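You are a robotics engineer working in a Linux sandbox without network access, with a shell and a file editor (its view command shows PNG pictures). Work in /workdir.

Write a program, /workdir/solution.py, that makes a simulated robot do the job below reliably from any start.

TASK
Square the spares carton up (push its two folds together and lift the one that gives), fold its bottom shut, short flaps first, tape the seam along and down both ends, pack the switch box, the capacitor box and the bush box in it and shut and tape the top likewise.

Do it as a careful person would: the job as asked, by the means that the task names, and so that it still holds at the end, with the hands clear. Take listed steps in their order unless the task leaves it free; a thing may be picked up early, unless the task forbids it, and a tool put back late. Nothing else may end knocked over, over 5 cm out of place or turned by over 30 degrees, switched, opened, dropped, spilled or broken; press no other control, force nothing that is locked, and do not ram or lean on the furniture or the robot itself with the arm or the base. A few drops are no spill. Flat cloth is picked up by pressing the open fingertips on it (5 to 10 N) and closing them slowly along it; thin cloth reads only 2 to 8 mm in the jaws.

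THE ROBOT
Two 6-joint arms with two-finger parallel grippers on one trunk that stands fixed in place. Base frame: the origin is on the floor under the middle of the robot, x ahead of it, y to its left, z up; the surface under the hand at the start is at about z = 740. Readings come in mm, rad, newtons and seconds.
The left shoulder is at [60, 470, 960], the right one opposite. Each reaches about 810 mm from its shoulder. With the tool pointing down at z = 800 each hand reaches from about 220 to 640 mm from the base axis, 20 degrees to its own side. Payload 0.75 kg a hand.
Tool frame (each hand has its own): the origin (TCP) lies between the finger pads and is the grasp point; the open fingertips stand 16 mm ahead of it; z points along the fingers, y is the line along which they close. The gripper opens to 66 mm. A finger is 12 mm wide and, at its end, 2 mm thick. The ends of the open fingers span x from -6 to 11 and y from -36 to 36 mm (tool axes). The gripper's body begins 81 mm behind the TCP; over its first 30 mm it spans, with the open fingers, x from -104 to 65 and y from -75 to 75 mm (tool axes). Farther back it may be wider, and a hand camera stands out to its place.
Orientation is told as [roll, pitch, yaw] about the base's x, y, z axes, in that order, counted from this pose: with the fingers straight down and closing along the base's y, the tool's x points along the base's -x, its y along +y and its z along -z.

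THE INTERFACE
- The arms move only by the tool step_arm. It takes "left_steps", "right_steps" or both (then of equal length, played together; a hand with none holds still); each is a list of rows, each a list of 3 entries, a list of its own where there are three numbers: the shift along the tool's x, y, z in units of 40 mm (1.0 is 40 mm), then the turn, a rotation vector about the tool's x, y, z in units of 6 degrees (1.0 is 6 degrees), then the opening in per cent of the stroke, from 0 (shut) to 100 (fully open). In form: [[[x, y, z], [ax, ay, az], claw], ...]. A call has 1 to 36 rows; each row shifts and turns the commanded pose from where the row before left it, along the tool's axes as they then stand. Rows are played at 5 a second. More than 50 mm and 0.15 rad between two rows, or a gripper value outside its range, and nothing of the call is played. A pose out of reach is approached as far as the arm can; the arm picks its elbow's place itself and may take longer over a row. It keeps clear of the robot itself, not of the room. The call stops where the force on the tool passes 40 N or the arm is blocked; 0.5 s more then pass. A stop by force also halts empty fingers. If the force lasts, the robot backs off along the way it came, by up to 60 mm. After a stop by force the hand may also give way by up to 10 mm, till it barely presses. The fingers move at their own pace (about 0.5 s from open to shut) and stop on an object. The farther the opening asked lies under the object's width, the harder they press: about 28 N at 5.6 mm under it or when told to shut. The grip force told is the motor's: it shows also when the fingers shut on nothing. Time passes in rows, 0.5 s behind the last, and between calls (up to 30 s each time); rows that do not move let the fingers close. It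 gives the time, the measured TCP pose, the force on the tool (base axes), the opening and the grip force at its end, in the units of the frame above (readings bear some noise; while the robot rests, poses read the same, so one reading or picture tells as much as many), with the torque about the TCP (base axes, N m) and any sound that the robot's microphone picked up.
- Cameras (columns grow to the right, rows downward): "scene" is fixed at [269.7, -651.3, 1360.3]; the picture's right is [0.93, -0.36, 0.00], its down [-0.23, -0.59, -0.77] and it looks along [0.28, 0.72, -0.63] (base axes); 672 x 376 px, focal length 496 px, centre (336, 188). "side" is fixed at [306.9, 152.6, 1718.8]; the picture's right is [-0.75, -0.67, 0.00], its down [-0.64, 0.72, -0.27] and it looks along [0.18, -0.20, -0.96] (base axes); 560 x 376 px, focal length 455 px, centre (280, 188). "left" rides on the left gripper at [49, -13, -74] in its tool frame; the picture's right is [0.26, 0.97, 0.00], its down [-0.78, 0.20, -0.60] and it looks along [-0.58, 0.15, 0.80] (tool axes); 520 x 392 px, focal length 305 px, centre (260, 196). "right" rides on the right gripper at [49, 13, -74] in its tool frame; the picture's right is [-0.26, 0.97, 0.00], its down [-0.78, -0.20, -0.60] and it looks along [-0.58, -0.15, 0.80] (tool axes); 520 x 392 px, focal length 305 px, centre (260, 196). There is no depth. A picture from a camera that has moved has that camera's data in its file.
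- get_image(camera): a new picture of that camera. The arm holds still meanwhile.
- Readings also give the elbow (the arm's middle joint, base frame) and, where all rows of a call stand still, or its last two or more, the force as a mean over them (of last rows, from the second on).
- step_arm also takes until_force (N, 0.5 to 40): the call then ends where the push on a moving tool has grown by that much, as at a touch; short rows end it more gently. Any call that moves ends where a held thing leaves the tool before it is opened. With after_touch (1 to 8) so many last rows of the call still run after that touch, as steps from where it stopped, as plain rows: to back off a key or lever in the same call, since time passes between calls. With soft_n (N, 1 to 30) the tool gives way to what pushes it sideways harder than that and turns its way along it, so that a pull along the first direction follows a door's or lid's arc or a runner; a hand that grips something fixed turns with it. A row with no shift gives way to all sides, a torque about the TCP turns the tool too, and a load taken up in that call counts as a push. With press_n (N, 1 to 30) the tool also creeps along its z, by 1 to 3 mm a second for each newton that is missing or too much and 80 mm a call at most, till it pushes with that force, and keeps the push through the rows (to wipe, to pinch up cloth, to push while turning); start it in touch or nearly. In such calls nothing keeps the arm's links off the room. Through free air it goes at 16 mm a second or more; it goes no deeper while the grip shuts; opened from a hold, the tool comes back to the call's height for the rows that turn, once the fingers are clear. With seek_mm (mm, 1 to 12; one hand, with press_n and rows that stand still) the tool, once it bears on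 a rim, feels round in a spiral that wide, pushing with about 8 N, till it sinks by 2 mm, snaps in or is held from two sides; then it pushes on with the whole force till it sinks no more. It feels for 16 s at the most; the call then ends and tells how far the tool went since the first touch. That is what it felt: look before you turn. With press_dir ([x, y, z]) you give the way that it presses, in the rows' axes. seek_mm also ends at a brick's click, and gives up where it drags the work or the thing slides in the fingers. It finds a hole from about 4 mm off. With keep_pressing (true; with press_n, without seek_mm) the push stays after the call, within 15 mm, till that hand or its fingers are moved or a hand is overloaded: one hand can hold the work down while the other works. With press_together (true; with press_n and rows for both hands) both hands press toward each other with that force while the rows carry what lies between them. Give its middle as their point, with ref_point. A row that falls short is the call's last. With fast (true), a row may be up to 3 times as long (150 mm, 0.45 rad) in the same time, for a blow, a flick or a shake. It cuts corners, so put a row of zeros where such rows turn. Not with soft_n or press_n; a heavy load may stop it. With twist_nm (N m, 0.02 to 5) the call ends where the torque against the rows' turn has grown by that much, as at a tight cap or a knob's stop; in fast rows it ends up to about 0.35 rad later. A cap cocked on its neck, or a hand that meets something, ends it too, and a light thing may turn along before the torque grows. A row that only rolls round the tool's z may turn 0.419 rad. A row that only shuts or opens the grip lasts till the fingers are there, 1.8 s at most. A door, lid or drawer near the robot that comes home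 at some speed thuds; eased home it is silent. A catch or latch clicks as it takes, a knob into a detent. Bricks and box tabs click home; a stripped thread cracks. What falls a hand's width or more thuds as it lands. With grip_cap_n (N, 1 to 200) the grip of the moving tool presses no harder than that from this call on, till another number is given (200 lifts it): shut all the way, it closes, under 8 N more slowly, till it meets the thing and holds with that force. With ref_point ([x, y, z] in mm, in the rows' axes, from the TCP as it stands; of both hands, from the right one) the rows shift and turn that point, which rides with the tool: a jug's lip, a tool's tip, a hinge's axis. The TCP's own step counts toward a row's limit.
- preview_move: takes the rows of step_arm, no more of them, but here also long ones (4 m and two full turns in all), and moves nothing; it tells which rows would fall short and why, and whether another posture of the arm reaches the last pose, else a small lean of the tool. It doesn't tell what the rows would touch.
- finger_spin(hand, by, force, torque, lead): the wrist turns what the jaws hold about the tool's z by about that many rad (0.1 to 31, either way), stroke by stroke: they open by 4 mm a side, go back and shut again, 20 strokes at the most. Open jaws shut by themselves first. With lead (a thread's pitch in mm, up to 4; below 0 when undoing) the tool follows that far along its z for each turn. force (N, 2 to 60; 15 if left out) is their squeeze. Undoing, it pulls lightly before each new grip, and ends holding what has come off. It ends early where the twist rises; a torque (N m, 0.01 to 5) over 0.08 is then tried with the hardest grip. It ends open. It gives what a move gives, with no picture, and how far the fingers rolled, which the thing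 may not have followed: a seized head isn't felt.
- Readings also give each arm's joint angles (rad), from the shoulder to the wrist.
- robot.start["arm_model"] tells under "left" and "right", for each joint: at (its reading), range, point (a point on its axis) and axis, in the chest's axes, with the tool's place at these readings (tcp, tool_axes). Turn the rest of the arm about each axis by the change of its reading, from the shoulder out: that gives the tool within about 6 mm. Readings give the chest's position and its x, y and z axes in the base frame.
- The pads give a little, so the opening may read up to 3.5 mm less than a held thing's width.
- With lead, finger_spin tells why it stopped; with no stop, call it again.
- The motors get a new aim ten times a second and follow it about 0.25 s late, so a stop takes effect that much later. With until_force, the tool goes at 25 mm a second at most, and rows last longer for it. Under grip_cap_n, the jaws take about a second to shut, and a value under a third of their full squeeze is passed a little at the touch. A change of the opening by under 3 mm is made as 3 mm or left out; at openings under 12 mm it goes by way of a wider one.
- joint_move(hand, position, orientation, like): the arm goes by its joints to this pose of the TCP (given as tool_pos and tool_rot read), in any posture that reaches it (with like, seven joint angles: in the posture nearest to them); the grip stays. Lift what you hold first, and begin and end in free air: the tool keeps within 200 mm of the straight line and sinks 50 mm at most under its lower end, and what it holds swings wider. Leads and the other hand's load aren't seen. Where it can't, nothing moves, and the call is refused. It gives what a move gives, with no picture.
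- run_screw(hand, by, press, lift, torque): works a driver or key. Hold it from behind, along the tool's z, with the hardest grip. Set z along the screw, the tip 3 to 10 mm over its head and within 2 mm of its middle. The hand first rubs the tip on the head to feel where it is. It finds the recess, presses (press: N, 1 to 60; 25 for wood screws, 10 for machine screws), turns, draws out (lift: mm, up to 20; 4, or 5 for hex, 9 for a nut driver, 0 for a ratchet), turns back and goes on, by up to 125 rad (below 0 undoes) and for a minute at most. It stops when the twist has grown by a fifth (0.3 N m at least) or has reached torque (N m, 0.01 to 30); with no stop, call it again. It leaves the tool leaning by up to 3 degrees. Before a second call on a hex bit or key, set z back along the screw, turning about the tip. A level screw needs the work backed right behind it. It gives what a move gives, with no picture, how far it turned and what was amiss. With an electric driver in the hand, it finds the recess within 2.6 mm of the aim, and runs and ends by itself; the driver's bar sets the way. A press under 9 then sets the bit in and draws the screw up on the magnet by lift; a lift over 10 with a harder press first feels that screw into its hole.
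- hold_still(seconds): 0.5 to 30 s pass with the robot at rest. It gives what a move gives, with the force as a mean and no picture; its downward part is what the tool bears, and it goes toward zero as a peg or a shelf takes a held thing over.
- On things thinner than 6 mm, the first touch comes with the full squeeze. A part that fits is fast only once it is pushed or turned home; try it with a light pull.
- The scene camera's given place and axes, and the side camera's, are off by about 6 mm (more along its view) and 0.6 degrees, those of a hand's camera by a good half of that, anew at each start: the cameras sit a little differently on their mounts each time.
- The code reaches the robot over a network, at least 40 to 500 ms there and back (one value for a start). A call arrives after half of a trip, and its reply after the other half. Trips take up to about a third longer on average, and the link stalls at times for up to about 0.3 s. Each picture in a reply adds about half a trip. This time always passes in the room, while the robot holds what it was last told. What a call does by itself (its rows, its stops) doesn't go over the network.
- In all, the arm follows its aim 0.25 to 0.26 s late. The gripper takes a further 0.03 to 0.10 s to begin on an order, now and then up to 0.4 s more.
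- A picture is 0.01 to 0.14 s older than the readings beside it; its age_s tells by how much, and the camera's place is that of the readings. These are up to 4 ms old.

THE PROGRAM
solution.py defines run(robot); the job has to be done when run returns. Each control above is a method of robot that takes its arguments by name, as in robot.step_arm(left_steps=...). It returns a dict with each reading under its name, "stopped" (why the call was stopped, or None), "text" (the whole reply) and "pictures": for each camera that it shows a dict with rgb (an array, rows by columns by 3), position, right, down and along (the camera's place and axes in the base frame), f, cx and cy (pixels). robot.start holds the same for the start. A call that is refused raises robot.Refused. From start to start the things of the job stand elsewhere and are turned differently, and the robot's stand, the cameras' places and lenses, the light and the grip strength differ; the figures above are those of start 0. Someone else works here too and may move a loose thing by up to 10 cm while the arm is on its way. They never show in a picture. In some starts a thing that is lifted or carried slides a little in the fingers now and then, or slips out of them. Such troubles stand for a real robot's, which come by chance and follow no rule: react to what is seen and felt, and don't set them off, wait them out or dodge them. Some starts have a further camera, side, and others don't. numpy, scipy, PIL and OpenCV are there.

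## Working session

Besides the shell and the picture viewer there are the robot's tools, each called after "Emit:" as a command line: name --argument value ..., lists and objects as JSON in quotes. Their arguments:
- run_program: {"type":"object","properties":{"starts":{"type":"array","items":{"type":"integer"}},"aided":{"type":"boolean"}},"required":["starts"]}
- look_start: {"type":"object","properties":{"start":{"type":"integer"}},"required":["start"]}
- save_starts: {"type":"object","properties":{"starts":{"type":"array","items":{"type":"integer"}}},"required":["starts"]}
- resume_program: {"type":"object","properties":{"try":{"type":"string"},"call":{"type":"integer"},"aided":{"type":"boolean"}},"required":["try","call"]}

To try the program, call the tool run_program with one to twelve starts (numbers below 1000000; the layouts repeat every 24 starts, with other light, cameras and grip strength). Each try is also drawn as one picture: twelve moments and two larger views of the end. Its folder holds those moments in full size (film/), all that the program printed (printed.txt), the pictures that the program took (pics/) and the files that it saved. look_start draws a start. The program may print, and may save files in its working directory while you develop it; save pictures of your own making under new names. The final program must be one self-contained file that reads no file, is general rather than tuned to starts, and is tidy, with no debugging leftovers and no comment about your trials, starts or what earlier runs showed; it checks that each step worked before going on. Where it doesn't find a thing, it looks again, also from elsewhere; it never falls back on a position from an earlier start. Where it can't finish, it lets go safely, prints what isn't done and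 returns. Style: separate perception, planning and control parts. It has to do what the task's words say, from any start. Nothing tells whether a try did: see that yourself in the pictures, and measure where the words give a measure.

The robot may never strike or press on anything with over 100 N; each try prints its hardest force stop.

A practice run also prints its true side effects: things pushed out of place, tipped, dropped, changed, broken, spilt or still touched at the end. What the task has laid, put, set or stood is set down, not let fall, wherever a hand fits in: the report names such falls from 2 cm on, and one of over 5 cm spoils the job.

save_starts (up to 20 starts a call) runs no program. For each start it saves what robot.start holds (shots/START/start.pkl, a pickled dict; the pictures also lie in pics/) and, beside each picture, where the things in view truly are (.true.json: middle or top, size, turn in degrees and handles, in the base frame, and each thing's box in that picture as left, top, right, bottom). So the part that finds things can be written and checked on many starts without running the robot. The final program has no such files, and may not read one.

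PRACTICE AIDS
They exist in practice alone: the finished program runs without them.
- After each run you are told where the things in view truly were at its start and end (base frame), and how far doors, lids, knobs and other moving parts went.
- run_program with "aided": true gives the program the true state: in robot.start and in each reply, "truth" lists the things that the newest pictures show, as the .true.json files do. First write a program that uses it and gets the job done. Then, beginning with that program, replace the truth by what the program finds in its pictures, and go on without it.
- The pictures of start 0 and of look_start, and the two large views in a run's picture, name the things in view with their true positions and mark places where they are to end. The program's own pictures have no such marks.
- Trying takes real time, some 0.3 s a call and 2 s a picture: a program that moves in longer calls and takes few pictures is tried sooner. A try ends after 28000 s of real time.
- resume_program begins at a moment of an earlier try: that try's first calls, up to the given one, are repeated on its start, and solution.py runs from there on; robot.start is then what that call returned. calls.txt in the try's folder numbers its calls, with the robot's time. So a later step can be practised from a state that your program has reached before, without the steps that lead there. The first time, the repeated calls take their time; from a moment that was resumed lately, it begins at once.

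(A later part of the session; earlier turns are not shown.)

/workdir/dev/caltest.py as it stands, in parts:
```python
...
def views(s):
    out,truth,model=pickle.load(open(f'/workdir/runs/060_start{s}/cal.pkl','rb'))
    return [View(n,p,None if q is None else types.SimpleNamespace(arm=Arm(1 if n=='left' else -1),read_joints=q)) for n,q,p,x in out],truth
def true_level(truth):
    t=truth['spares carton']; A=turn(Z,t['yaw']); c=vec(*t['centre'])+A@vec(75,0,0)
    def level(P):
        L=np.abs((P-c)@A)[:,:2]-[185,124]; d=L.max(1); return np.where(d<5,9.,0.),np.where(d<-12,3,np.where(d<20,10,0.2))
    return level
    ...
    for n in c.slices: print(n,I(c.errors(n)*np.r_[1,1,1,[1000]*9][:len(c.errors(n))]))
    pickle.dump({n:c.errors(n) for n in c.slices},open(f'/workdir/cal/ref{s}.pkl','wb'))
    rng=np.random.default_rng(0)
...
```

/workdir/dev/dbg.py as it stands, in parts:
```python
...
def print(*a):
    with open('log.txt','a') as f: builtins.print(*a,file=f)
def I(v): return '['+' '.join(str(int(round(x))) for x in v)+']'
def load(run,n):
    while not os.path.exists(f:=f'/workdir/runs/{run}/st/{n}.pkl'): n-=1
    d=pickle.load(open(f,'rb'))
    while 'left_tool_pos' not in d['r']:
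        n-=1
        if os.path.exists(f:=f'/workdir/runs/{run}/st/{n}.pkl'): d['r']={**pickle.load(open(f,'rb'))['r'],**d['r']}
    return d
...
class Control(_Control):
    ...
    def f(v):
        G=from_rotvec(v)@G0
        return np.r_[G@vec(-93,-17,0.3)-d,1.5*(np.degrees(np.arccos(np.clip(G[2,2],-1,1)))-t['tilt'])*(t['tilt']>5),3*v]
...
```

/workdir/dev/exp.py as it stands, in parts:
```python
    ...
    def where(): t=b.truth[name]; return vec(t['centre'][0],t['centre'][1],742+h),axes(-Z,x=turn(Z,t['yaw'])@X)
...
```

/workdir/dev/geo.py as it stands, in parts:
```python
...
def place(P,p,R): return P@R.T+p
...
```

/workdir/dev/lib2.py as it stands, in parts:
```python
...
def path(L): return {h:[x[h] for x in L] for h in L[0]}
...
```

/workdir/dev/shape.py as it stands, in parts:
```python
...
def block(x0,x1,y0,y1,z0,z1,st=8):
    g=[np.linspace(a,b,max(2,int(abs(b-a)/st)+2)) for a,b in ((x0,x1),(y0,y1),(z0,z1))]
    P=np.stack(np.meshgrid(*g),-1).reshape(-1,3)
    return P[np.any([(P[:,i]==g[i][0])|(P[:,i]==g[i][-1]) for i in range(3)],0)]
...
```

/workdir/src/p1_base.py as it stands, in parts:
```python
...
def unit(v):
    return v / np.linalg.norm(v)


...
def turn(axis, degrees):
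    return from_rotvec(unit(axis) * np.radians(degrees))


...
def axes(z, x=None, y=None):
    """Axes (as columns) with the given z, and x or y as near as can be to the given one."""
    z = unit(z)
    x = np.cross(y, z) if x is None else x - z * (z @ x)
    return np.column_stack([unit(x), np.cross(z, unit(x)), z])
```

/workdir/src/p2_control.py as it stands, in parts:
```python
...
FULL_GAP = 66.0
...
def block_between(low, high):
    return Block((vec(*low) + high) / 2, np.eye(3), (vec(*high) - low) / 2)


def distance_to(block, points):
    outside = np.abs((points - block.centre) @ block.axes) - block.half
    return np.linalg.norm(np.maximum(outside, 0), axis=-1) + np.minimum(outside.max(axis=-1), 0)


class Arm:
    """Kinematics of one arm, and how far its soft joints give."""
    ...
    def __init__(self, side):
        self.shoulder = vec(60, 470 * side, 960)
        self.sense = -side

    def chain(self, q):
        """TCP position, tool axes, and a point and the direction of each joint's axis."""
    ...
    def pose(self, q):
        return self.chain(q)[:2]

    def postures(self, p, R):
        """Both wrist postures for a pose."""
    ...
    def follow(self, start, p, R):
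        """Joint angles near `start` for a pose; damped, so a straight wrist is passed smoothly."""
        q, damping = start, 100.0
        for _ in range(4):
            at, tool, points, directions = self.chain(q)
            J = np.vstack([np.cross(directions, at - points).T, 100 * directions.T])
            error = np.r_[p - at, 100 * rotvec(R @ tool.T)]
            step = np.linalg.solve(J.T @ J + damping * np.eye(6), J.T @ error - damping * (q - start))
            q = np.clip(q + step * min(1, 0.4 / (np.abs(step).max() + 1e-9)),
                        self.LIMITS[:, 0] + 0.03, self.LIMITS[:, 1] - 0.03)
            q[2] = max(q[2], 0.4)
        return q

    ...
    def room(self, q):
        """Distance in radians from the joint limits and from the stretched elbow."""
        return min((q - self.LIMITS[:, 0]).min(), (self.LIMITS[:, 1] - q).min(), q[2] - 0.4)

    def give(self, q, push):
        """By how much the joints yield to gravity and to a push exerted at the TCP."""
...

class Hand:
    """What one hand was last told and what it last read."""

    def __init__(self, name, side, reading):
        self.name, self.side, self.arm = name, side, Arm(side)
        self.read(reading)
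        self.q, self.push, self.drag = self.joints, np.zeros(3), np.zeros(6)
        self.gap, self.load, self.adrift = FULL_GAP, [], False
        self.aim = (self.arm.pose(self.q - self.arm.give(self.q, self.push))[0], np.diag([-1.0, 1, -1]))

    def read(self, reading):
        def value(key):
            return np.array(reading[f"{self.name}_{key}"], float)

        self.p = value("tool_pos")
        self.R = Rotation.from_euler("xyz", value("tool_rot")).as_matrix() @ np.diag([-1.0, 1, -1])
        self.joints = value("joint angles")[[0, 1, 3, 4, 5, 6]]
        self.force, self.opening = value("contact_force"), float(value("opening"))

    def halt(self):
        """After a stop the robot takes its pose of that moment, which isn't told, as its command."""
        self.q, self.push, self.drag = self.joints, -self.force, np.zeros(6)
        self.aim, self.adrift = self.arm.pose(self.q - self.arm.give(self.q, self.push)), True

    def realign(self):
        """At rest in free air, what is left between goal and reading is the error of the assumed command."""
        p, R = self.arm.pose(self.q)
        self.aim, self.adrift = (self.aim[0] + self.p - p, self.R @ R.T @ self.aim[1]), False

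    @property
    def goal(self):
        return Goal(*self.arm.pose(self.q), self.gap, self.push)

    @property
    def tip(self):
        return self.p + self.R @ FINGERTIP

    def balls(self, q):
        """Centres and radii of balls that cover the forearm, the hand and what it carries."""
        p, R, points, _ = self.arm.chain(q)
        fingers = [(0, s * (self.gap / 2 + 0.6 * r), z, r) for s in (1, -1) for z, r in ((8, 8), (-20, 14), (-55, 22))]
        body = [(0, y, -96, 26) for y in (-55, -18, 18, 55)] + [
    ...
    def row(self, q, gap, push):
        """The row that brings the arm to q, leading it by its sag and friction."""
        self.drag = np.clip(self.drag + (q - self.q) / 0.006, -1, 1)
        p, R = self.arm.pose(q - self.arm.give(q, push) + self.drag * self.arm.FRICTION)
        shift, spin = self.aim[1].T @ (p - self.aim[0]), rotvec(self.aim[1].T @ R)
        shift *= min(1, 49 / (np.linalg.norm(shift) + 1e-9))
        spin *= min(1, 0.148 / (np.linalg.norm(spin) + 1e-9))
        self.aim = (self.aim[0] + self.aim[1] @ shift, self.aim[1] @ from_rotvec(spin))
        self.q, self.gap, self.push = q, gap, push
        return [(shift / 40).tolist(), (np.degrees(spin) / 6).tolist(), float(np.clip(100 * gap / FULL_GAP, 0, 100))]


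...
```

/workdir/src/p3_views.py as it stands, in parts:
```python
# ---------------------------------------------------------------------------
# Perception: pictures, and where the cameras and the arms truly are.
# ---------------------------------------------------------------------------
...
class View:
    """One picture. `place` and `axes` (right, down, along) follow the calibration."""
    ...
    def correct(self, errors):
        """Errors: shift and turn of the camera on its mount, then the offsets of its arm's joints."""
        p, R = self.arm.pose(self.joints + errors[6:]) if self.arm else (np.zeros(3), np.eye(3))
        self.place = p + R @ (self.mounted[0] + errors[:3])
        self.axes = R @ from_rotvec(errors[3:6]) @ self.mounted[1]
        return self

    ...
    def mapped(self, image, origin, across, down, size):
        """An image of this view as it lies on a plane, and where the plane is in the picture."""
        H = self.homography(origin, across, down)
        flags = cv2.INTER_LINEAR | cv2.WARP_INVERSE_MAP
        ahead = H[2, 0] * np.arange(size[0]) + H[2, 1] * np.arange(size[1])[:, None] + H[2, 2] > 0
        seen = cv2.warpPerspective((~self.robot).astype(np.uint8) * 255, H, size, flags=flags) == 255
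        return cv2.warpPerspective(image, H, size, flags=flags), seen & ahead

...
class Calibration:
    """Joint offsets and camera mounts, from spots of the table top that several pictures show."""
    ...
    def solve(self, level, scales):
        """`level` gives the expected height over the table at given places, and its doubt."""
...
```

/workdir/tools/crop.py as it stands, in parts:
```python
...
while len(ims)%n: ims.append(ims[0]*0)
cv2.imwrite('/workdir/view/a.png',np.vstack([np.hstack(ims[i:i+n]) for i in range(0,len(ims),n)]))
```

```bash
cd /workdir; ls runs | head -14 | tr '\n' ' '; for r in 008 009 010 011; do echo == $r; cat runs/${r}_start22/solution.py | head -40 | cut -c1-220; cut -c1-200 runs/${r}_start22/log.txt | tail -22; done
```

```text
003_start22 004_start22 005_start22 006_start22 007_start22 008_start22 009_start22 010_start22 011_start22 012_start22 013_start22 014_start22 015_start22 016_start22 == 008
import sys; sys.path.insert(0,'/workdir/dev')
from lib import *
def run(robot):
    b=Bot(robot)
    RL=lambda t:axes(A(0,-sd(t),-cd(t)),x=Y)
    RR=lambda t:axes(A(0,sd(t),-cd(t)),x=-Y)
    b.mv(left=at([452,170,850],RL(20)),right=at([452,-255,850],RR(10)),mm=40,deg=8)
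    b.mv(left=at([452,160,770],RL(20)),right=at([452,-250,770],RR(10)))
    b.mv(left=at([452,160,740],RL(20)),right=at([452,-250,738],RR(10)),hold=2)
    def two(yl,pr,F,tl=20,tr=10,**k):
        pl=A(452,yl,743); pr=A(452,*pr); u=unit(pl-pr)*F
        b.mv(left=at(pl,RL(tl),F=-u*A(1,1,0)-2*Z),right=at(pr,RR(tr),F=u),hold=2,**k)
    two(146,(-236,740),8,mm=5)
    two(100,(-274,820),10,mm=8)
    for F in (14,17,20,23,26):
        two(100,(-274,820),F,mm=4)
        if b.truth['left wall']['now']>10: break
    else: return
    b.pic('scene')
    def sq(a,F=2,yl=60):
        two(yl+6,(yl-226-150*cd(a),735+150*sd(a)),F,tl=20+max(0,a-30)*0.5,tr=0,mm=10,deg=4)
    for a in (60,75,90): sq(a)
    b.pic('scene')
    for a in (75,60,45,90,105,120): sq(a)
    b.pic('scene')
    for a in (105,90,75,60,45): sq(a)
    b.pic('scene')
#1 |l [451 179 868] e[-1  4  2] F[-3  2  0] |r [ 455 -255  870] e[3 3 4] F[0 0 2] || [452, 30, 742] y-90 t0 w2 B[0 0 0 -] T[0 0 0 -]
#2 |l [456 167 791] e[4 1 6] F[0 0 1] |r [ 457 -252  790] e[5 1 4] F[0 0 0] || [452, 30, 742] y-90 t0 w2 B[0 0 0 -] T[0 0 0 -]
#3 |l [456 167 761] e[4 1 6] F[0 1 2] |r [ 458 -251  759] e[6 2 5] F[-2 -2 10] || [452, 30, 742] y-90 t0 w2 B[0 0 0 -] T[0 0 0 -]
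#4 |l [446 148 760] e[-6 -4  2] F[-6  9  3] |r [ 454 -236  760] e[2 3 4] F[-4 -8  3] || [450, 29, 742] y-89 t0 w2 B[0 0 0 -] T[0 0 0 -]
#5 |l [450 107 760] e[-2  1  2] F[-5 13  2] |r [ 454 -270  830] e[ 2  7 -5] F[ 4 -6  1] || [452, -12, 763] y-89 t11 w2 B[-0 0 0 -] T[0 0 0 -]
#6 |l [450 105 760] e[-2  0  2] F[-2 15  1] |r [ 454 -271  831] e[ 2  6 -5] F[  4 -10   1] || [453, -14, 763] y-89 t11 w2 B[-0 0 0 -] T[0 0 0 -]
#7 |l [450 105 760] e[-2  0  2] F[-5 18  3] |r [ 454 -271  831] e[ 2  5 -5] F[  3 -13   2] || [453, -14, 763] y-89 t11 w2 B[-0 0 0 -] T[0 0 0 -]
#8 |l [450 104 760] e[-2 -1  2] F[-4 20  4] |r [ 453 -272  831] e[ 1  5 -4] F[  4 -15   2] || [452, -15, 763] y-89 t11 w2 B[-0 0 0 -] T[0 0 0 -]
#9 |l [450 104 760] e[-2 -1  2] F[-4 24  5] |r [ 454 -272  832] e[ 2  5 -3] F[  0 -20   3] || [452, -15, 763] y-89 t11 w2 B[-0 0 0 -] T[0 0 0 -]
#10 |l [450 104 760] e[-2 -2  2] F[-7 28  4] |r [ 454 -272  833] e[ 2  5 -3] F[  2 -24   4] || [453, -15, 763] y-89 t11 w2 B[-0 0 0 -] T[0 0 -0 -]
== 009
import sys; sys.path.insert(0,'/workdir/dev')
from lib import *
def run(robot):
    b=Bot(robot,'/workdir/runs/008_start22/st/5.pkl'); b.want=dict(b.cmd)
    RL=lambda t:axes(A(0,-sd(t),-cd(t)),x=Y)
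    RR=lambda t:axes(A(0,sd(t),-cd(t)),x=-Y)
    def two(yl,pr,F,tl=20,tr=10,**k):
        pl=A(452,yl,743); pr=A(452,*pr); u=unit(pl-pr)*F
        b.mv(left=at(pl,RL(tl),F=-u*A(1,1,0)-2*Z),right=at(pr,RR(tr),F=u),hold=2,**k)
    b.pic('right','left')
    for tl,tr in ((20,10),(10,0),(5,-10),(5,-20),(20,-20),(35,-20),(35,0),(35,20),(35,40),(10,40)):
        print(tl,tr)
        two(100,(-274,820),20,tl,tr,mm=6,deg=3)
        if b.truth['left wall']['now']>10: break
    else: return
    b.pic('scene')
    def sq(a,F=2,yl=60):
        two(yl+6,(yl-226-150*cd(a),735+150*sd(a)),F,tl=20+max(0,a-30)*0.5,tr=0,mm=10,deg=4)
    for a in (60,75,90): sq(a)
    b.pic('scene')
    for a in (75,60,45,90,105,120): sq(a)
    b.pic('scene')
    for a in (105,90,75,60,45): sq(a)
    b.pic('scene')
5 -20
#11 |l [449  98 762] e[-3 -3  3] F[-4 20  3] |r [ 454 -268  837] e[2 1 2] F[ -2 -20   3] || [453, -18, 765] y-88 t12 w2.1 B[-0 0 0 -] T[0 0 -0 -]
20 -20
#12 |l [450  99 760] e[-2 -6  2] F[ 0 18  8] |r [ 454 -268  837] e[2 0 2] F[ -1 -20   4] || [453, -19, 765] y-89 t12 w2.0 B[-0 0 0 -] T[0 0 -0 -]
35 -20
#13 |l [451  99 762] e[ -1 -10   6] F[ 1 17  7] |r [ 453 -268  837] e[1 1 2] F[ -2 -20   5] || [453, -19, 766] y-89 t12 w2.0 B[-0 0 0 -] T[0 0 -0 -]
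35 0
#14 |l [450  98 762] e[ -2 -11   6] F[ 0 16  7] |r [ 453 -260  837] e[ 1 14  1] F[  5 -13   6] || [452, -23, 743] y-89 t1 w32.3 B[-0 0 0 -] T[1 0 -0 -]
#16 |l [458  84 762] e[6 9 5] F[-6 10  9] |r [ 455 -248  871] e[  3  -7 -10] F[ 2 -2 -2] || [458, -38, 744] y-90 t1 w49.2 B[-0 0 0 -] T[1 0 -0 0]
#17 |l [461  80 763] e[9 3 9] F[-1  8  8] |r [ 456 -210  898] e[ 4 -5  2] F[-3 -5  2] || [459, -43, 744] y-90 t2 w69.4 B[-0 0 0 -] T[1 0 -0 0]
#18 |l [462  82 764] e[10  4 11] F[0 6 8] |r [ 456 -169  907] e[ 4 -3  6] F[-3 -4  4] || [459, -44, 745] y-90 t2 w86.2 B[-0 0 0 -] T[2 0 -0 0]
#20 |l [460  79 763] e[8 3 8] F[-2  4 11] |r [ 454 -201  894] e[ 2  4 -2] F[3 0 3] || [458, -45, 742] y-88 t0 w74.2 B[0 0 0 -] T[1 0 -0 0]
#21 |l [458  78 762] e[6 3 6] F[0 4 9] |r [ 455 -239  877] e[ 3  2 -4] F[3 1 2] || [458, -45, 742] y-88 t0 w58.3 B[0 0 0 -] T[1 0 -0 0]
#22 |l [454  76 760] e[2 3 3] F[-2  4  3] |r [ 454 -270  853] e[ 2  2 -4] F[4 0 0] || [455, -47, 742] y-88 t0 w43.8 B[0 0 0 -] T[1 0 -0 0]
#23 |l [460  78 765] e[ 8  0 11] F[0 4 8] |r [ 453 -167  903] e[ 1 -1  2] F[-4 -4  1] || [459, -49, 742] y-89 t0 w88.4 B[0 0 0 -] T[1 0 -0 0]
#24 |l [461  80 765] e[ 9  1 13] F[1 5 9] |r [ 453 -126  899] e[1 1 3] F[-4 -5  0] || [460, -50, 742] y-89 t0 w104.3 B[0 0 0 -] T[1 0 -0 0]
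#25 |l [463  83 769] e[11  3 19] F[-7 12 23] |r [453 -91 884] e[1 0 3] F[-4 -6  1] || [458, -55, 742] y-90 t0 w122.0 B[0 0 0 -] T[1 0 -0 0]
#27 |l [460  80 764] e[ 8  1 13] F[-1  3 12] |r [ 449 -122  888] e[-3  5 -8] F[4 3 0] || [459, -51, 742] y-90 t0 w108.4 B[0 0 0 -] T[1 0 -0 0]
#28 |l [456  76 764] e[ 4 -3 11] F[-1  2 10] |r [ 450 -160  894] e[-2  6 -7] F[4 3 0] || [459, -52, 742] y-89 t0 w94.5 B[0 0 0 -] T[1 0 -0 0]
#29 |l [455  73 763] e[ 3 -4  8] F[ 1 -1  7] |r [ 450 -198  889] e[-2  7 -7] F[4 3 0] || [459, -52, 742] y-89 t0 w80.3 B[0 0 0 -] T[1 0 -0 0]
#30 |l [452  72 762] e[ 0 -3  5] F[0 0 7] |r [ 452 -234  876] e[ 0  7 -4] F[3 2 0] || [459, -52, 742] y-89 t0 w65.7 B[0 0 0 -] T[1 0 -0 0]
#31 |l [450  73 760] e[-2 -1  3] F[-4  2  3] |r [ 454 -266  854] e[ 2  6 -3] F[4 1 0] || [458, -51, 742] y-89 t0 w50.3 B[0 0 0 -] T[1 0 -0 0]
== 010
import sys; sys.path.insert(0,'/workdir/dev')
from lib import *
def run(robot):
    b=Bot(robot,'/workdir/runs/009_start22/st/31.pkl'); b.want=dict(b.cmd)
    RL=lambda t:axes(A(0,-sd(t),-cd(t)),x=Y)
    RR=lambda t:axes(A(0,sd(t),-cd(t)),x=-Y)
    def sq(As,F=1,yl=58):
        L=[at(A(452,yl+6,742),RL(20+min(44,max(0,a-60)*0.7)),F=-2*Z) for a in As]
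        R=[at(A(452,yl-226-150*cd(a),735+150*sd(a)),RR(0),F=F*Y) for a in As]
        b.mv(left=L,right=R,hold=2,mm=12,deg=4)
    sq([35]);sq([25]);sq([15])
    b.call('hold_still',seconds=5); b.note(b.r); b.show([])
    sq([30,45,60,75,90])
    b.call('hold_still',seconds=20); b.note(b.r); b.show([])
    sq([75]);sq([60]);sq([45]);sq([30]);sq([15])
    sq([30,45,60,75,90,105,120,132]); b.pic('scene')
    b.call('hold_still',seconds=20); b.note(b.r); b.show([])
    sq([120,105,90]);sq([75]);sq([60]);sq([45]);sq([30])
    b.call('hold_still',seconds=5); b.note(b.r); b.show([])
#32 |l [453  73 759] e[1 4 2] F[-4  4  3] |r [ 453 -284  838] e[1 7 1] F[1 1 0] || [459, -52, 742] y-89 t0 w47.4 B[0 0 0 -] T[1 0 -0 0]
#33 |l [453  73 759] e[1 4 2] F[-3  4  2] |r [ 455 -297  819] e[3 7 4] F[0 1 2] || [459, -52, 742] y-89 t0 w47.4 B[0 0 0 -] T[1 0 -0 0]
#34 |l [453  73 759] e[1 4 2] F[-3  5  2] |r [ 457 -302  796] e[ 5 11  6] F[0 2 4] || [459, -52, 742] y-89 t0 w47.4 B[0 0 0 -] T[1 0 -0 0]
#35 || [459, -52, 742] y-89 t0 w47.4 B[0 0 0 -] T[1 0 -0 0]
#36 |l [455  72 763] e[ 3 -2  9] F[-2  2  8] |r [ 453 -168  904] e[1 0 3] F[-3 -3 -1] || [461, -55, 743] y-88 t1 w90.2 B[0 0 0 -] T[1 0 -0 0]
#37 || [461, -55, 743] y-88 t1 w90.7 B[0 0 0 -] T[1 0 -0 0]
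#38 |l [453  72 761] e[1 0 5] F[-3  1  3] |r [ 455 -203  896] e[3 4 0] F[5 2 3] || [461, -55, 742] y-88 t0 w77.5 B[0 0 0 -] T[1 0 -0 0]
#39 |l [453  72 759] e[1 3 2] F[-3  4  7] |r [ 456 -242  880] e[ 4  2 -1] F[3 1 2] || [461, -54, 742] y-88 t0 w61.5 B[0 0 0 -] T[1 0 -0 0]
#40 |l [453  72 759] e[1 3 2] F[-4  3  5] |r [ 456 -273  855] e[ 4  1 -2] F[ 4 -1  2] || [461, -53, 742] y-88 t0 w45.9 B[0 0 0 -] T[1 0 -0 0]
#41 |l [453  72 759] e[1 3 2] F[-2  3  4] |r [ 455 -291  830] e[3 7 4] F[0 1 2] || [460, -53, 742] y-88 t0 w37.5 B[0 0 0 -] T[1 0 -0 0]
#42 |l [453  72 759] e[1 3 2] F[-2  4  4] |r [ 460 -307  799] e[8 6 9] F[-1 -1  9] || [461, -52, 742] y-88 t0 w29.7 B[0 0 0 -] T[1 0 -0 0]
#43 |l [461  79 767] e[ 9  0 18] F[-9 10 24] |r [457 -70 869] e[ 5 -3  7] F[-5 -6  1] || [462, -62, 743] y-90 t1 w135.0 B[0 0 0 -] T[1 0 -0 0]
#45 || [462, -62, 744] y-90 t1 w135.0 B[0 0 0 -0] T[1 0 -0 0]
#46 |l [458  75 765] e[ 6  0 11] F[-2  4 12] |r [ 451 -162  894] e[-1  6 -6] F[ 4  4 -1] || [462, -61, 742] y-90 t0 w101.4 B[0 0 0 -0] T[1 0 -0 0]
#47 |l [458  72 767] e[ 6 -1 11] F[-1  0  8] |r [ 451 -201  890] e[-1  6 -6] F[ 5  2 -1] || [462, -61, 742] y-90 t0 w90.6 B[0 0 0 -0] T[1 0 -0 0]
#48 |l [458  68 769] e[ 6 -2 12] F[-2  2  6] |r [ 452 -237  875] e[ 0  6 -6] F[ 3  2 -1] || [462, -61, 742] y-90 t0 w79.9 B[0 0 0 -0] T[1 0 -0 0]
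#49 |l [458  67 769] e[ 6 -2 12] F[-1  1  6] |r [ 453 -268  852] e[ 1  6 -5] F[ 3  2 -1] || [462, -61, 742] y-90 t0 w79.8 B[0 0 0 -0] T[1 0 -0 0]
#50 |l [458  67 769] e[ 6 -2 12] F[1 0 7] |r [ 455 -291  831] e[3 7 5] F[0 1 1] || [462, -61, 742] y-90 t0 w79.7 B[0 0 0 -0] T[1 0 -0 0]
#51 || [462, -61, 742] y-90 t0 w79.6 B[0 0 0 -0] T[1 0 -0 0]
== 011
import sys; sys.path.insert(0,'/workdir/dev')
from lib import *
def run(robot):
    b=Bot(robot,'/workdir/runs/010_start22/st/51.pkl'); b.want=dict(b.cmd)
    RL=lambda t:axes(A(0,-sd(t),-cd(t)),x=Y)
    RR=lambda t:axes(A(0,sd(t),-cd(t)),x=-Y)
    def wait(t): b.call('hold_still',seconds=t); b.note(b.r); b.show([])
    b.pic('scene')
    b.mv(left=at(A(452,100,760),RL(30)),right=at(A(452,-280,850),RR(0)))
    wait(2);wait(10)
    b.mv(left=at(A(452,64,742),RL(50),F=-2*Z))
    def sq(As,F=1,yl=50):
        L=[at(A(452,yl+8,742),RL(45+min(19,max(0,a-90)*0.7)),F=-2*Z) for a in As]
        R=[at(A(452,yl-226-150*cd(a),735+150*sd(a)),RR(0),F=F*Y) for a in As]
        b.mv(left=L,right=R,hold=2,mm=12,deg=4)
    def free():
        b.mv(left=at(A(452,90,760),RL(40)),right=at(A(452,-300,870),RR(0))); wait(5)
    sq([45,60,75,90]); wait(10); sq([75,60,45]); free()
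    sq([45,60,75,90,105,120,134]); sq([120,105,90,75,60,45]); free()
    b.pic('scene')
#53 |l [451 109 766] e[-1  1 -7] F[ 3 -2 -2] |r [ 451 -282  856] e[ -1  -2 -10] F[ 0  0 -2] || [462, -60, 742] y-90 t0 w95.1 B[1 0 0 -0] T[1 0 -0 0]
#54 || [462, -60, 742] y-90 t0 w92.8 B[1 0 0 -0] T[1 0 -0 0]
#55 || [462, -60, 742] y-90 t0 w92.8 B[1 0 0 -0] T[1 0 -0 0]
#56 |l [460  82 764] e[ 8  5 12] F[-8 12 16] || [462, -60, 742] y-90 t0 w92.8 B[1 0 0 -0] T[1 0 -0 0]
#57 |l [460  79 763] e[ 8 10 10] F[-7 13 16] |r [ 454 -175  904] e[2 1 3] F[-3 -4  0] || [462, -60, 742] y-90 t0 w92.8 B[1 0 0 -0] T[1 0 -0 0]
#58 || [462, -60, 742] y-90 t0 w92.8 B[1 0 0 -0] T[1 0 -0 0]
#59 |l [460  77 763] e[ 8  8 10] F[-5 10 13] |r [ 453 -276  851] e[ 1  6 -6] F[ 3  2 -1] || [462, -60, 742] y-90 t0 w92.8 B[1 0 0 -0] T[1 0 -0 0]
#60 |l [451  99 766] e[-1 -1 -6] F[ 4 -2 -2] |r [ 455 -297  880] e[ 3  3 -6] F[ 3  2 -1] || [462, -60, 742] y-90 t0 w92.8 B[1 0 0 -0] T[1 0 -0 0]
#61 || [462, -60, 742] y-90 t0 w92.8 B[1 0 0 -0] T[1 0 -0 0]
#62 |l [467  79 766] e[15  7 17] F[-4  9 20] |r [458 -74 865] e[ 6 -3  6] F[-4 -7  3] || [461, -63, 743] y-91 t1 w135.0 B[1 0 0 -0] T[1 0 -0 0]
#63 |l [463  73 763] e[11  4 10] F[0 2 9] |r [ 453 -277  851] e[ 1  5 -6] F[ 4  2 -1] || [462, -62, 742] y-91 t0 w92.8 B[1 0 0 -0] T[1 0 -0 0]
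#64 |l [451  98 766] e[-1 -2 -6] F[ 3 -2 -4] |r [ 455 -296  879] e[ 3  4 -7] F[ 3  3 -1] || [462, -62, 742] y-91 t0 w92.8 B[1 0 0 -0] T[1 0 -0 0]
#65 || [462, -62, 742] y-91 t0 w92.8 B[1 0 0 -0] T[1 0 -0 0]
```

```bash
cd /workdir
python3 - <<'E'
import re
s=open('/workdir/src/p2_control.py').read()
s=s.replace('''        self.shoulder = vec(60, 470 * side, 960)
        self.sense = -side
''','''        self.shoulder = vec(60, 470 * side, 960)
        self.sense = -side
        self.offsets = np.zeros(6)
''')
s=s.replace('''            q = np.clip(q + step * min(1, 0.4 / (np.abs(step).max() + 1e-9)),
                        self.LIMITS[:, 0] + 0.03, self.LIMITS[:, 1] - 0.03)
''','''            low, high = self.LIMITS.T + self.offsets
            q = np.clip(q + step * min(1, 0.4 / (np.abs(step).max() + 1e-9)), low + 0.03, high - 0.03)
''')
s=s.replace('''        return min((q - self.LIMITS[:, 0]).min(), (self.LIMITS[:, 1] - q).min(), q[2] - 0.4)
''','''        low, high = self.LIMITS.T + self.offsets
        return min((q - low).min(), (high - q).min(), q[2] - 0.4)

    def as_read(self, q):
        """The pose that the robot takes these true joint angles for."""
        return self.pose(q - self.offsets)
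''')
a=s.index('class Hand:'); b=s.index('    @property\n    def goal')
s=s[:a]+'''class Hand:
    """What one hand was last told, and where it truly is by its last reading."""

    def __init__(self, name, side, reading):
        self.name, self.side, self.arm = name, side, Arm(side)
        self.read(reading)
        self.q, self.push, self.drag = self.joints, np.zeros(3), np.zeros(6)
        self.gap, self.load, self.adrift = FULL_GAP, [], False
        self.aim = (self.arm.pose(self.q - self.arm.give(self.q, self.push))[0], np.diag([-1.0, 1, -1]))

    def read(self, reading):
        def value(key):
            return np.array(reading[f"{self.name}_{key}"], float)

        self.read_joints = value("joint angles")[[0, 1, 3, 4, 5, 6]]
        self.joints = self.read_joints + self.arm.offsets
        self.p, self.R = self.arm.pose(self.joints)
        self.force, self.opening = value("contact_force"), float(value("opening"))

    def calibrate(self, offsets):
        self.q = self.q + offsets - self.arm.offsets
        self.arm.offsets = offsets

    def halt(self):
        """After a stop the robot takes its pose of that moment, which isn't told, as its command."""
        self.q, self.push, self.drag = self.joints, -self.force, np.zeros(6)
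        self.aim, self.adrift = self.arm.as_read(self.q - self.arm.give(self.q, self.push)), True

    def realign(self):
        """At rest in free air, what is left between goal and reading is the error of the assumed command."""
        p, R = self.arm.pose(self.q)
        self.aim, self.adrift = (self.aim[0] + self.p - p, self.R @ R.T @ self.aim[1]), False

'''+s[b:]
s=s.replace("p, R = self.arm.pose(q - self.arm.give(q, push) + self.drag * self.arm.FRICTION)","p, R = self.arm.as_read(q - self.arm.give(q, push) + self.drag * self.arm.FRICTION)")
open('/workdir/src/p2_control.py','w').write(s)
E
cat > dev/design.py <<'E'
import sys,os; sys.path.insert(0,'/workdir/dev'); os.makedirs('/tmp/dry',exist_ok=True); os.chdir('/tmp/dry')
from dbg import *
from builtins import print
arm=Arm(1); rng=np.random.default_rng(int(sys.argv[1])); along=unit(vec(-0.58,0.15,0.80)); cam=vec(49,-13,-74)
h=Hand.__new__(Hand); h.arm=arm; h.side=1; h.gap=66; h.load=[]
blocks=[block_between((245,-900,700),(1000,900,830)),block_between((-400,-900,700),(160,900,850)),block_between((580,-300,700),(900,300,1020))]
def sk(v): return np.array([[0,-v[2],v[1]],[v[2],0,-v[0]],[-v[1],v[0],0]])
def J(q):
    p,R,pts,dirs=arm.chain(q); C=p+R@cam; return np.hstack([np.block([[R,0*R],[0*R,R]]),np.vstack([np.cross(dirs,C-pts).T,dirs.T]),np.block([[np.eye(3)[:,:2],np.cross(Z,C-vec(430,0,740))[:,None]],[np.zeros((3,2)),Z[:,None]]])])
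def Jt(q):
    p,R,pts,dirs=arm.chain(q); return np.hstack([np.zeros((3,6)),np.cross(dirs,p-pts).T,np.eye(3)[:,:2],np.cross(Z,p-vec(430,0,740))[:,None]])
C=[];W=[]
while len(C)<1500:
    z=unit(vec(rng.normal()*0.5,rng.normal()*0.5-0.35,-1)); R=axes(z,x=turn(Z,rng.uniform(0,360))@X); d=R@along
    if len(W)<60:
        q=max(arm.postures(vec(rng.uniform(300,480),rng.uniform(0,250),800),R),key=arm.room)
        if arm.room(q)>0.05: W.append(Jt(q))
    if d[2]>-0.62: continue
    p=vec(430,40,745)+vec(*rng.normal(size=2)*25,0)-d*rng.uniform(260,380)-R@cam
    if np.linalg.norm(p-199.7*R[:,2]-arm.shoulder)>580: continue
    q=max(arm.postures(p,R),key=arm.room)
    if arm.room(q)<0.25 or q[4]<0.35: continue
    c,r=h.balls(q)
    if min((distance_to(B,c)-r).min() for B in blocks)<15 or (c[:,1]-r).min()<35: continue
    A=J(q)*np.r_[[1/0.5]*3,[1/0.0015]*3][:,None]; C.append((q,A.T@A))
W=np.vstack(W); W=W.T@W/60; P0=np.diag(1/np.r_[Calibration.HAND_SPREAD,20,20,0.05]**2)
def cost(S): return np.trace(np.linalg.solve(P0+sum(C[i][1] for i in S),W))
for n in (6,7):
    S=list(range(n))
    for it in range(3):
        for k in range(n): S[k]=min(range(len(C)),key=lambda i:cost(S[:k]+[i]+S[k+1:]) if i not in S[:k]+S[k+1:] else 1e9)
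    print(n,np.sqrt(cost(S)),'random',np.sqrt(cost(range(n))))
    for i in sorted(S,key=lambda i:C[i][0][5]): q=C[i][0]; print(np.round(q,2).tolist(),I(arm.pose(q)[0]),I(100*arm.pose(q)[1]@along))
E
python3 dev/design.py 0
```

```text
6 0.4549408333866599 random 0.7193664524770695
[0.64, 0.72, 0.79, -0.06, 1.46, -2.56] [527 134 967] [-45 -16 -88]
[1.33, 0.1, 2.39, -2.22, 0.59, -1.78] [247 78 923] [73 -6 -68]
[0.29, 0.49, 1.69, 0.77, 1.58, -0.66] [362 235 910] [-1 -76 -65]
[1.49, 0.11, 2.09, -0.96, 1.25, -0.25] [240 160 952] [50 -44 -74]
[0.63, 0.64, 1.2, 0.5, 1.48, 0.64] [398 104 914] [19 -8 -98]
[0.26, 0.34, 2.01, 1.62, 0.77, 1.71] [485 213 918] [-26 -70 -66]
7 0.4288644866438137 random 0.6803834056642175
[0.64, 0.72, 0.79, -0.06, 1.46, -2.56] [527 134 967] [-45 -16 -88]
[1.33, 0.1, 2.39, -2.22, 0.59, -1.78] [247 78 923] [73 -6 -68]
[0.6, 0.74, 0.97, 0.12, 1.49, -1.69] [485 152 902] [-35 -59 -73]
[0.26, -0.04, 2.34, 1.09, 1.19, -0.36] [277 242 949] [36 -61 -71]
[1.49, 0.11, 2.09, -0.96, 1.25, -0.25] [240 160 952] [50 -44 -74]
[0.6, 0.71, 0.85, 0.7, 1.77, 0.62] [404 82 1004] [8 -30 -95]
[0.26, 0.34, 2.01, 1.62, 0.77, 1.71] [485 213 918] [-26 -70 -66]
```

```bash
cd /workdir; python3 - <<'E'
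import sys; sys.path.insert(0,'/workdir/dev')
from caltest import *
T=[]
for s in (0,14):
    V,truth=views(s); E=pickle.load(open(f'/workdir/cal/ref{s}.pkl','rb'))
    for v in V: v.correct(E[v.camera])
    t=truth['spares carton']; A=turn(Z,t['yaw']); c=vec(*t['centre'])+A@vec(75,0,0); c[2]=750
    k=2.; M=[]
    for v in V[2::3]:
        im,seen=v.mapped(v.rgb,c-A@vec(210,-150,0),A[:,0]/k,-A[:,1]/k,(840,600)); im=im.astype(np.float32); im[~seen]=np.nan; M.append(im)
    m=np.nan_to_num(np.nanmedian(M,0)); m=np.clip((m-60)*1.7,0,255).astype(np.uint8)
    for x in range(-200,201,50): cv2.putText(m,str(x),(int((x+210)*k)-10,12),0,0.4,(255,255,255)); cv2.line(m,(int((x+210)*k),14),(int((x+210)*k),22),(255,255,255))
    for y in range(-100,101,50): cv2.putText(m,str(y),(10,int((150-y)*k)+4),0,0.4,(255,255,255)); cv2.line(m,(0,int((150-y)*k)),(8,int((150-y)*k)),(255,255,255))
    T.append(m)
cv2.imwrite('/workdir/view/a.png',np.hstack(T)[:,:,::-1])
E
```

```text
(no output)
```

View /workdir/view/a.png

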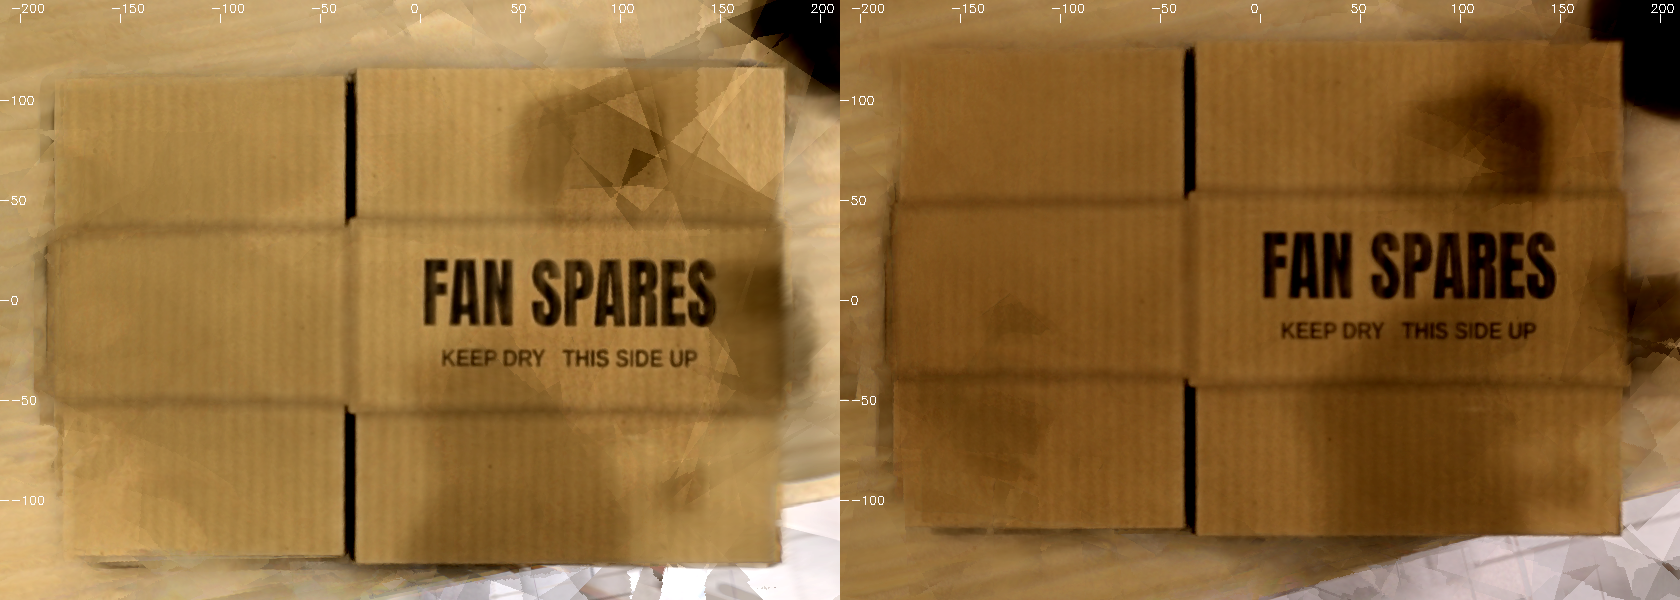

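```bash
cd /workdir; cat > src/p4_flat.py <<'E'
def darkness(view):
    """How much darker than their brown surroundings the pixels are: print and slots."""
    smooth = cv2.GaussianBlur(view.rgb, (0, 0), 0.7)
    ground = cv2.morphologyEx(smooth, cv2.MORPH_CLOSE, np.ones((15, 15))).astype(np.float32) + 1
    brown = (ground[..., 2] < 0.8 * ground[..., 0]) & (ground[..., 1] > 0.6 * ground[..., 0])
    return np.clip(1 - smooth[..., 0] / ground[..., 0], 0, 0.5) * brown


class FlatCarton:
    """The flat carton: its middle and its yaw, which is 0 when the folds lie left and right."""

    HALF_LENGTH, HALF_WIDTH, FACE = 185.0, 123.0, TABLE + 10.5
    MARKS = [((48, 123), (32.5, 37.5), 1.0), ((-123, -48), (32.5, 37.5), 1.0),
             ((-5.5, 27.5), (-148, -2), 0.65), ((-25.5, -17), (-138, -11), 0.3)]

    def __init__(self, x, y, yaw, likeness=1.0):
        self.middle, self.yaw, self.likeness = vec(x, y, TABLE), yaw, likeness

    def level(self, places):
        """Expected height over the table at these places, and its doubt."""
        local = np.abs((places - self.middle) @ turn(Z, self.yaw))[:, :2]
        outside = (local - (self.HALF_WIDTH, self.HALF_LENGTH)).max(axis=1)
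        return np.where(outside < 5, 9.0, 0.0), np.select([outside < -12, outside < 20], [3, 10], 0.2)

    @classmethod
    def find(cls, views):
        maps = [view.mapped(darkness(view), vec(150, -400, cls.FACE), X, Y, (600, 750)) for view in views]
        count = np.sum([seen for _, seen in maps], axis=0)
        dark = (np.sum([image * seen for image, seen in maps], axis=0) / np.maximum(count, 1)).astype(np.float32)
        rough = cls.match(dark, (300, 375), np.arange(-60, 61, 3.0), 3, 165)
        return cls.match(dark, rough.middle[:2] - (150, -400), rough.yaw + np.arange(-3, 3.1, 0.3), 1, 8)

    @classmethod
    def match(cls, dark, around, yaws, step, reach):
        """Slides the marks over the map of darkness, within `reach` mm of a place."""
        marks = np.zeros((360, 240), np.float32)
        across, along = np.meshgrid(np.arange(240) - 119.5, np.arange(360) - 179.5)
        for (x0, x1), (y0, y1), shade in cls.MARKS:
            marks[(across > x0) & (across < x1) & (along > y0) & (along < y1)] = shade
        marks, dark = (cv2.GaussianBlur(image, (0, 0), step + 0.5) for image in (marks, dark))
        marks = cv2.resize(marks, None, fx=1 / step, fy=1 / step, interpolation=cv2.INTER_AREA)
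        margin, best = reach // step, cls(0, 0, 0, -1)
        size = np.array(marks.shape[::-1]) + 2 * margin
        for yaw in yaws:
            A = turn(Z, yaw)[:2, :2] * step
            window = cv2.warpAffine(dark, np.column_stack([A, around - A @ (size - 1) / 2]), size.tolist(),
                                    flags=cv2.INTER_LINEAR | cv2.WARP_INVERSE_MAP)
            _, likeness, _, at = cv2.minMaxLoc(cv2.matchTemplate(window, marks, cv2.TM_CCOEFF_NORMED))
            if likeness > best.likeness:
                best = cls(*(around + A @ (np.array(at) - margin) + (150, -400)), yaw, likeness)
        return best
E
python3 - <<'E'
import sys; sys.path.insert(0,'/workdir/dev')
from caltest import *
import json
for s in (0,3,5,14):
    V,truth=views(s); E=pickle.load(open(f'/workdir/cal/ref{s}.pkl','rb'))
    for v in V: v.correct(E[v.camera])
    t=truth['spares carton']; A=turn(Z,t['yaw']); c=vec(*t['centre'])+A@vec(75,0,0)
    for S in (V[2::4],V[:1],V[1:2],V[5:6]+V[30:31]):
        t0=time.time(); f=FlatCarton.find(S); print(s,len(S),(f.middle-c)[:2],round(f.yaw-t['yaw']-90,1),round(f.likeness,2),round(time.time()-t0,1),end=' | ')
    print()
for s in range(24):
    d=pickle.load(open(f'/workdir/shots/{s}/start.pkl','rb')); t=[t for f in glob.glob(f'/workdir/shots/{s}/pics/*.true.json') for t in json.load(open(f))['things'] if t['name']=='spares carton'][0]
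    A=turn(Z,t['yaw']); c=vec(*t['centre'])+A@vec(75,0,0); f=FlatCarton.find([View('scene',d['pictures']['scene'])]); print(s,I(c[:2]),t['yaw']+90,I((f.middle-c)[:2]),round(f.yaw-t['yaw']-90),round(f.likeness,2),end=' | ')
E
```

```text
0 13 [-7.1  1.1] -0.1 0.87 0.9 | 0 1 [  94.7 -132.1] -7.0 0.47 0.3 | 0 1 [-6.9  2.1] -0.4 0.85 0.3 | 0 2 [-7.1  1.1] -0.4 0.86 0.3 | 
3 13 [-0.5 -2.8] -0.2 0.88 0.8 | 3 1 [-0.6 -1.8] -0.2 0.86 0.3 | 3 1 [-0.4 -2.3] -0.2 0.86 0.3 | 3 2 [-0.5 -2.8] -0.2 0.86 0.3 | 
5 13 [-1.9  1.3] 0.5 0.87 0.8 | 5 1 [-0.6  1.3] 0.5 0.86 0.3 | 5 1 [-1.9  1.3] 0.5 0.88 0.3 | 5 2 [-1.9  1.3] 0.2 0.82 0.3 | 
14 13 [ 6.7 -1.5] -0.1 0.88 0.8 | 14 1 [ 7.  -0.5] 0.2 0.82 0.3 | 14 1 [ 7.  -0.5] -0.1 0.85 0.3 | 14 2 [ 6.7 -1.5] -0.1 0.86 0.3 | 
0 [387 -79] -11.0 [4 10] 0 0.85 | 1 [414 -70] 9.0 [-4 3] 0 0.88 | 2 [438 -49] -8.0 [1 7] 0 0.86 | 3 [500 -41] 5.0 [-6 3] 0 0.86 | Traceback (most recent call last):
  File "<stdin>", line 12, in <module>
IndexError: list index out of range
```

```bash
cd /workdir; cat > dev/layouts.py <<'E'
import glob,json,pickle,re,numpy as np
def layout(s):
    T={}
    for f in glob.glob(f'/workdir/shots/{s}/pics/*.true.json'): T.update({t['name']:t for t in json.load(open(f))['things']})
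    return T
E
python3 - <<'E'
import sys; sys.path.insert(0,'/workdir/dev')
from caltest import *
from layouts import layout
print(layout(0)['spares tray'])
for s in range(24):
    T=layout(s)
    if 'spares carton' not in T: print(s,'no carton'); continue
    t=T['spares carton']; A=turn(Z,t['yaw']); c=vec(*t['centre'])+A@vec(75,0,0); e=-A[:,0]
    def blk(n): x=T[n]; return Block(vec(*x['centre']),turn(Z,x['yaw']),vec(*x['size'][:2],200)/2)
    L=c+185*e+np.outer([-35,0,35],A[:,1]); R=L-370*e
    out=f"{s} mid{I(c[:2])} y{t['yaw']+90:.0f} L{I(L[1,:2])} R{I(R[1,:2])}"
    if 'spares tray' in T: out+=f" tray{I(distance_to(blk('spares tray'),L))}"
    out+=f" box{I(np.min([distance_to(blk(n),L) for n in T if n.endswith(' box')] or [[0,0,0]],0))}"
    if 'red tape gun' in T:
        g=T['red tape gun']; G=turn(Z,g['yaw']); o=vec(*g['centre'])+G@vec(141,-50.5,0); P=(R-o)@G
        d=np.minimum(np.linalg.norm(P[:,:2]-[-105,60],axis=1)-54,distance_to(Block(vec(-141,22,0),np.eye(3),vec(154,34,100)),P)); out+=f" gun{I(g['centre'][:2])} {g['yaw']:.0f} d{I(d)}"
    print(out)
E
```

```text
{'name': 'spares tray', 'centre': [498.0, 269.0, 746.0], 'size': [130.0, 270.0, 12.0], 'yaw': -81.0, 'tilt': 0, 'foot_top_z': [740.0, 752.0], 'box': [93, 0, 241, 229]}
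0 mid[387 -79] y-11 L[422 103] R[351 -260] tray[75 87 99] box[110 118 128]
1 mid[414 -70] y9 L[385 113] R[443 -253] tray[61 66 71] box[96 96 99] gun[435 -321] 13 d[21 3 3]
2 mid[438 -49] y-8 L[463 134] R[412 -232] box[92 110 120]
3 mid[500 -41] y5 L[483 144] R[516 -225] tray[66 58 50] box[101 93 77] gun[452 -335] 6 d[40 47 64]
4 no carton
5 mid[438 -14] y19 L[378 161] R[499 -189] tray[89 71 54] box[118 104 89] gun[462 -311] -11 d[59 66 81]
6 mid[472 -23] y1 L[469 162] R[476 -208] tray[26 30 34] box[56 66 69] gun[436 -309] 13 d[34 30 40]
7 mid[414 -67] y-18 L[471 109] R[357 -243] tray[98 101 105] box[133 127 130] gun[445 -343] 3 d[111 98 65]
8 no carton
9 mid[433 -32] y22 L[364 140] R[502 -203] tray[117 98 80] box[148 127 112]
10 mid[429 -66] y13 L[387 114] R[470 -246] tray[105 89 72] box[136 124 106] gun[437 -330] -11 d[28 27 40]
11 mid[453 -89] y12 L[414 92] R[491 -270] tray[79 73 67] box[107 108 102]
12 no carton
13 mid[481 -72] y3 L[471 113] R[491 -257] tray[102 94 86] box[136 119 110]
14 mid[405 -59] y-14 L[450 121] R[360 -238] tray[106 101 95] box[138 126 122]
15 mid[403 -53] y-8 L[428 130] R[377 -236] tray[91 90 88] box[121 120 123]
16 mid[487 -75] y-6 L[506 109] R[468 -259] tray[76 81 87] box[105 105 112]
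17 mid[461 -53] y12 L[422 128] R[499 -234] tray[65 60 56] box[95 95 91] gun[427 -307] -4 d[4 21 47]
18 no carton
19 mid[403 -20] y-23 L[475 150] R[330 -190] tray[61 77 92] box[96 112 118]
20 no carton
21 mid[452 -45] y0 L[452 140] R[452 -230] tray[80 80 80] box[113 115 108]
22 mid[452 -45] y0 L[452 140] R[452 -230] tray[80 80 80] box[113 115 108] gun[472 -375] 0 d[109 93 83]
23 mid[452 -45] y0 L[452 140] R[452 -230] tray[80 80 80] box[113 115 108]
```

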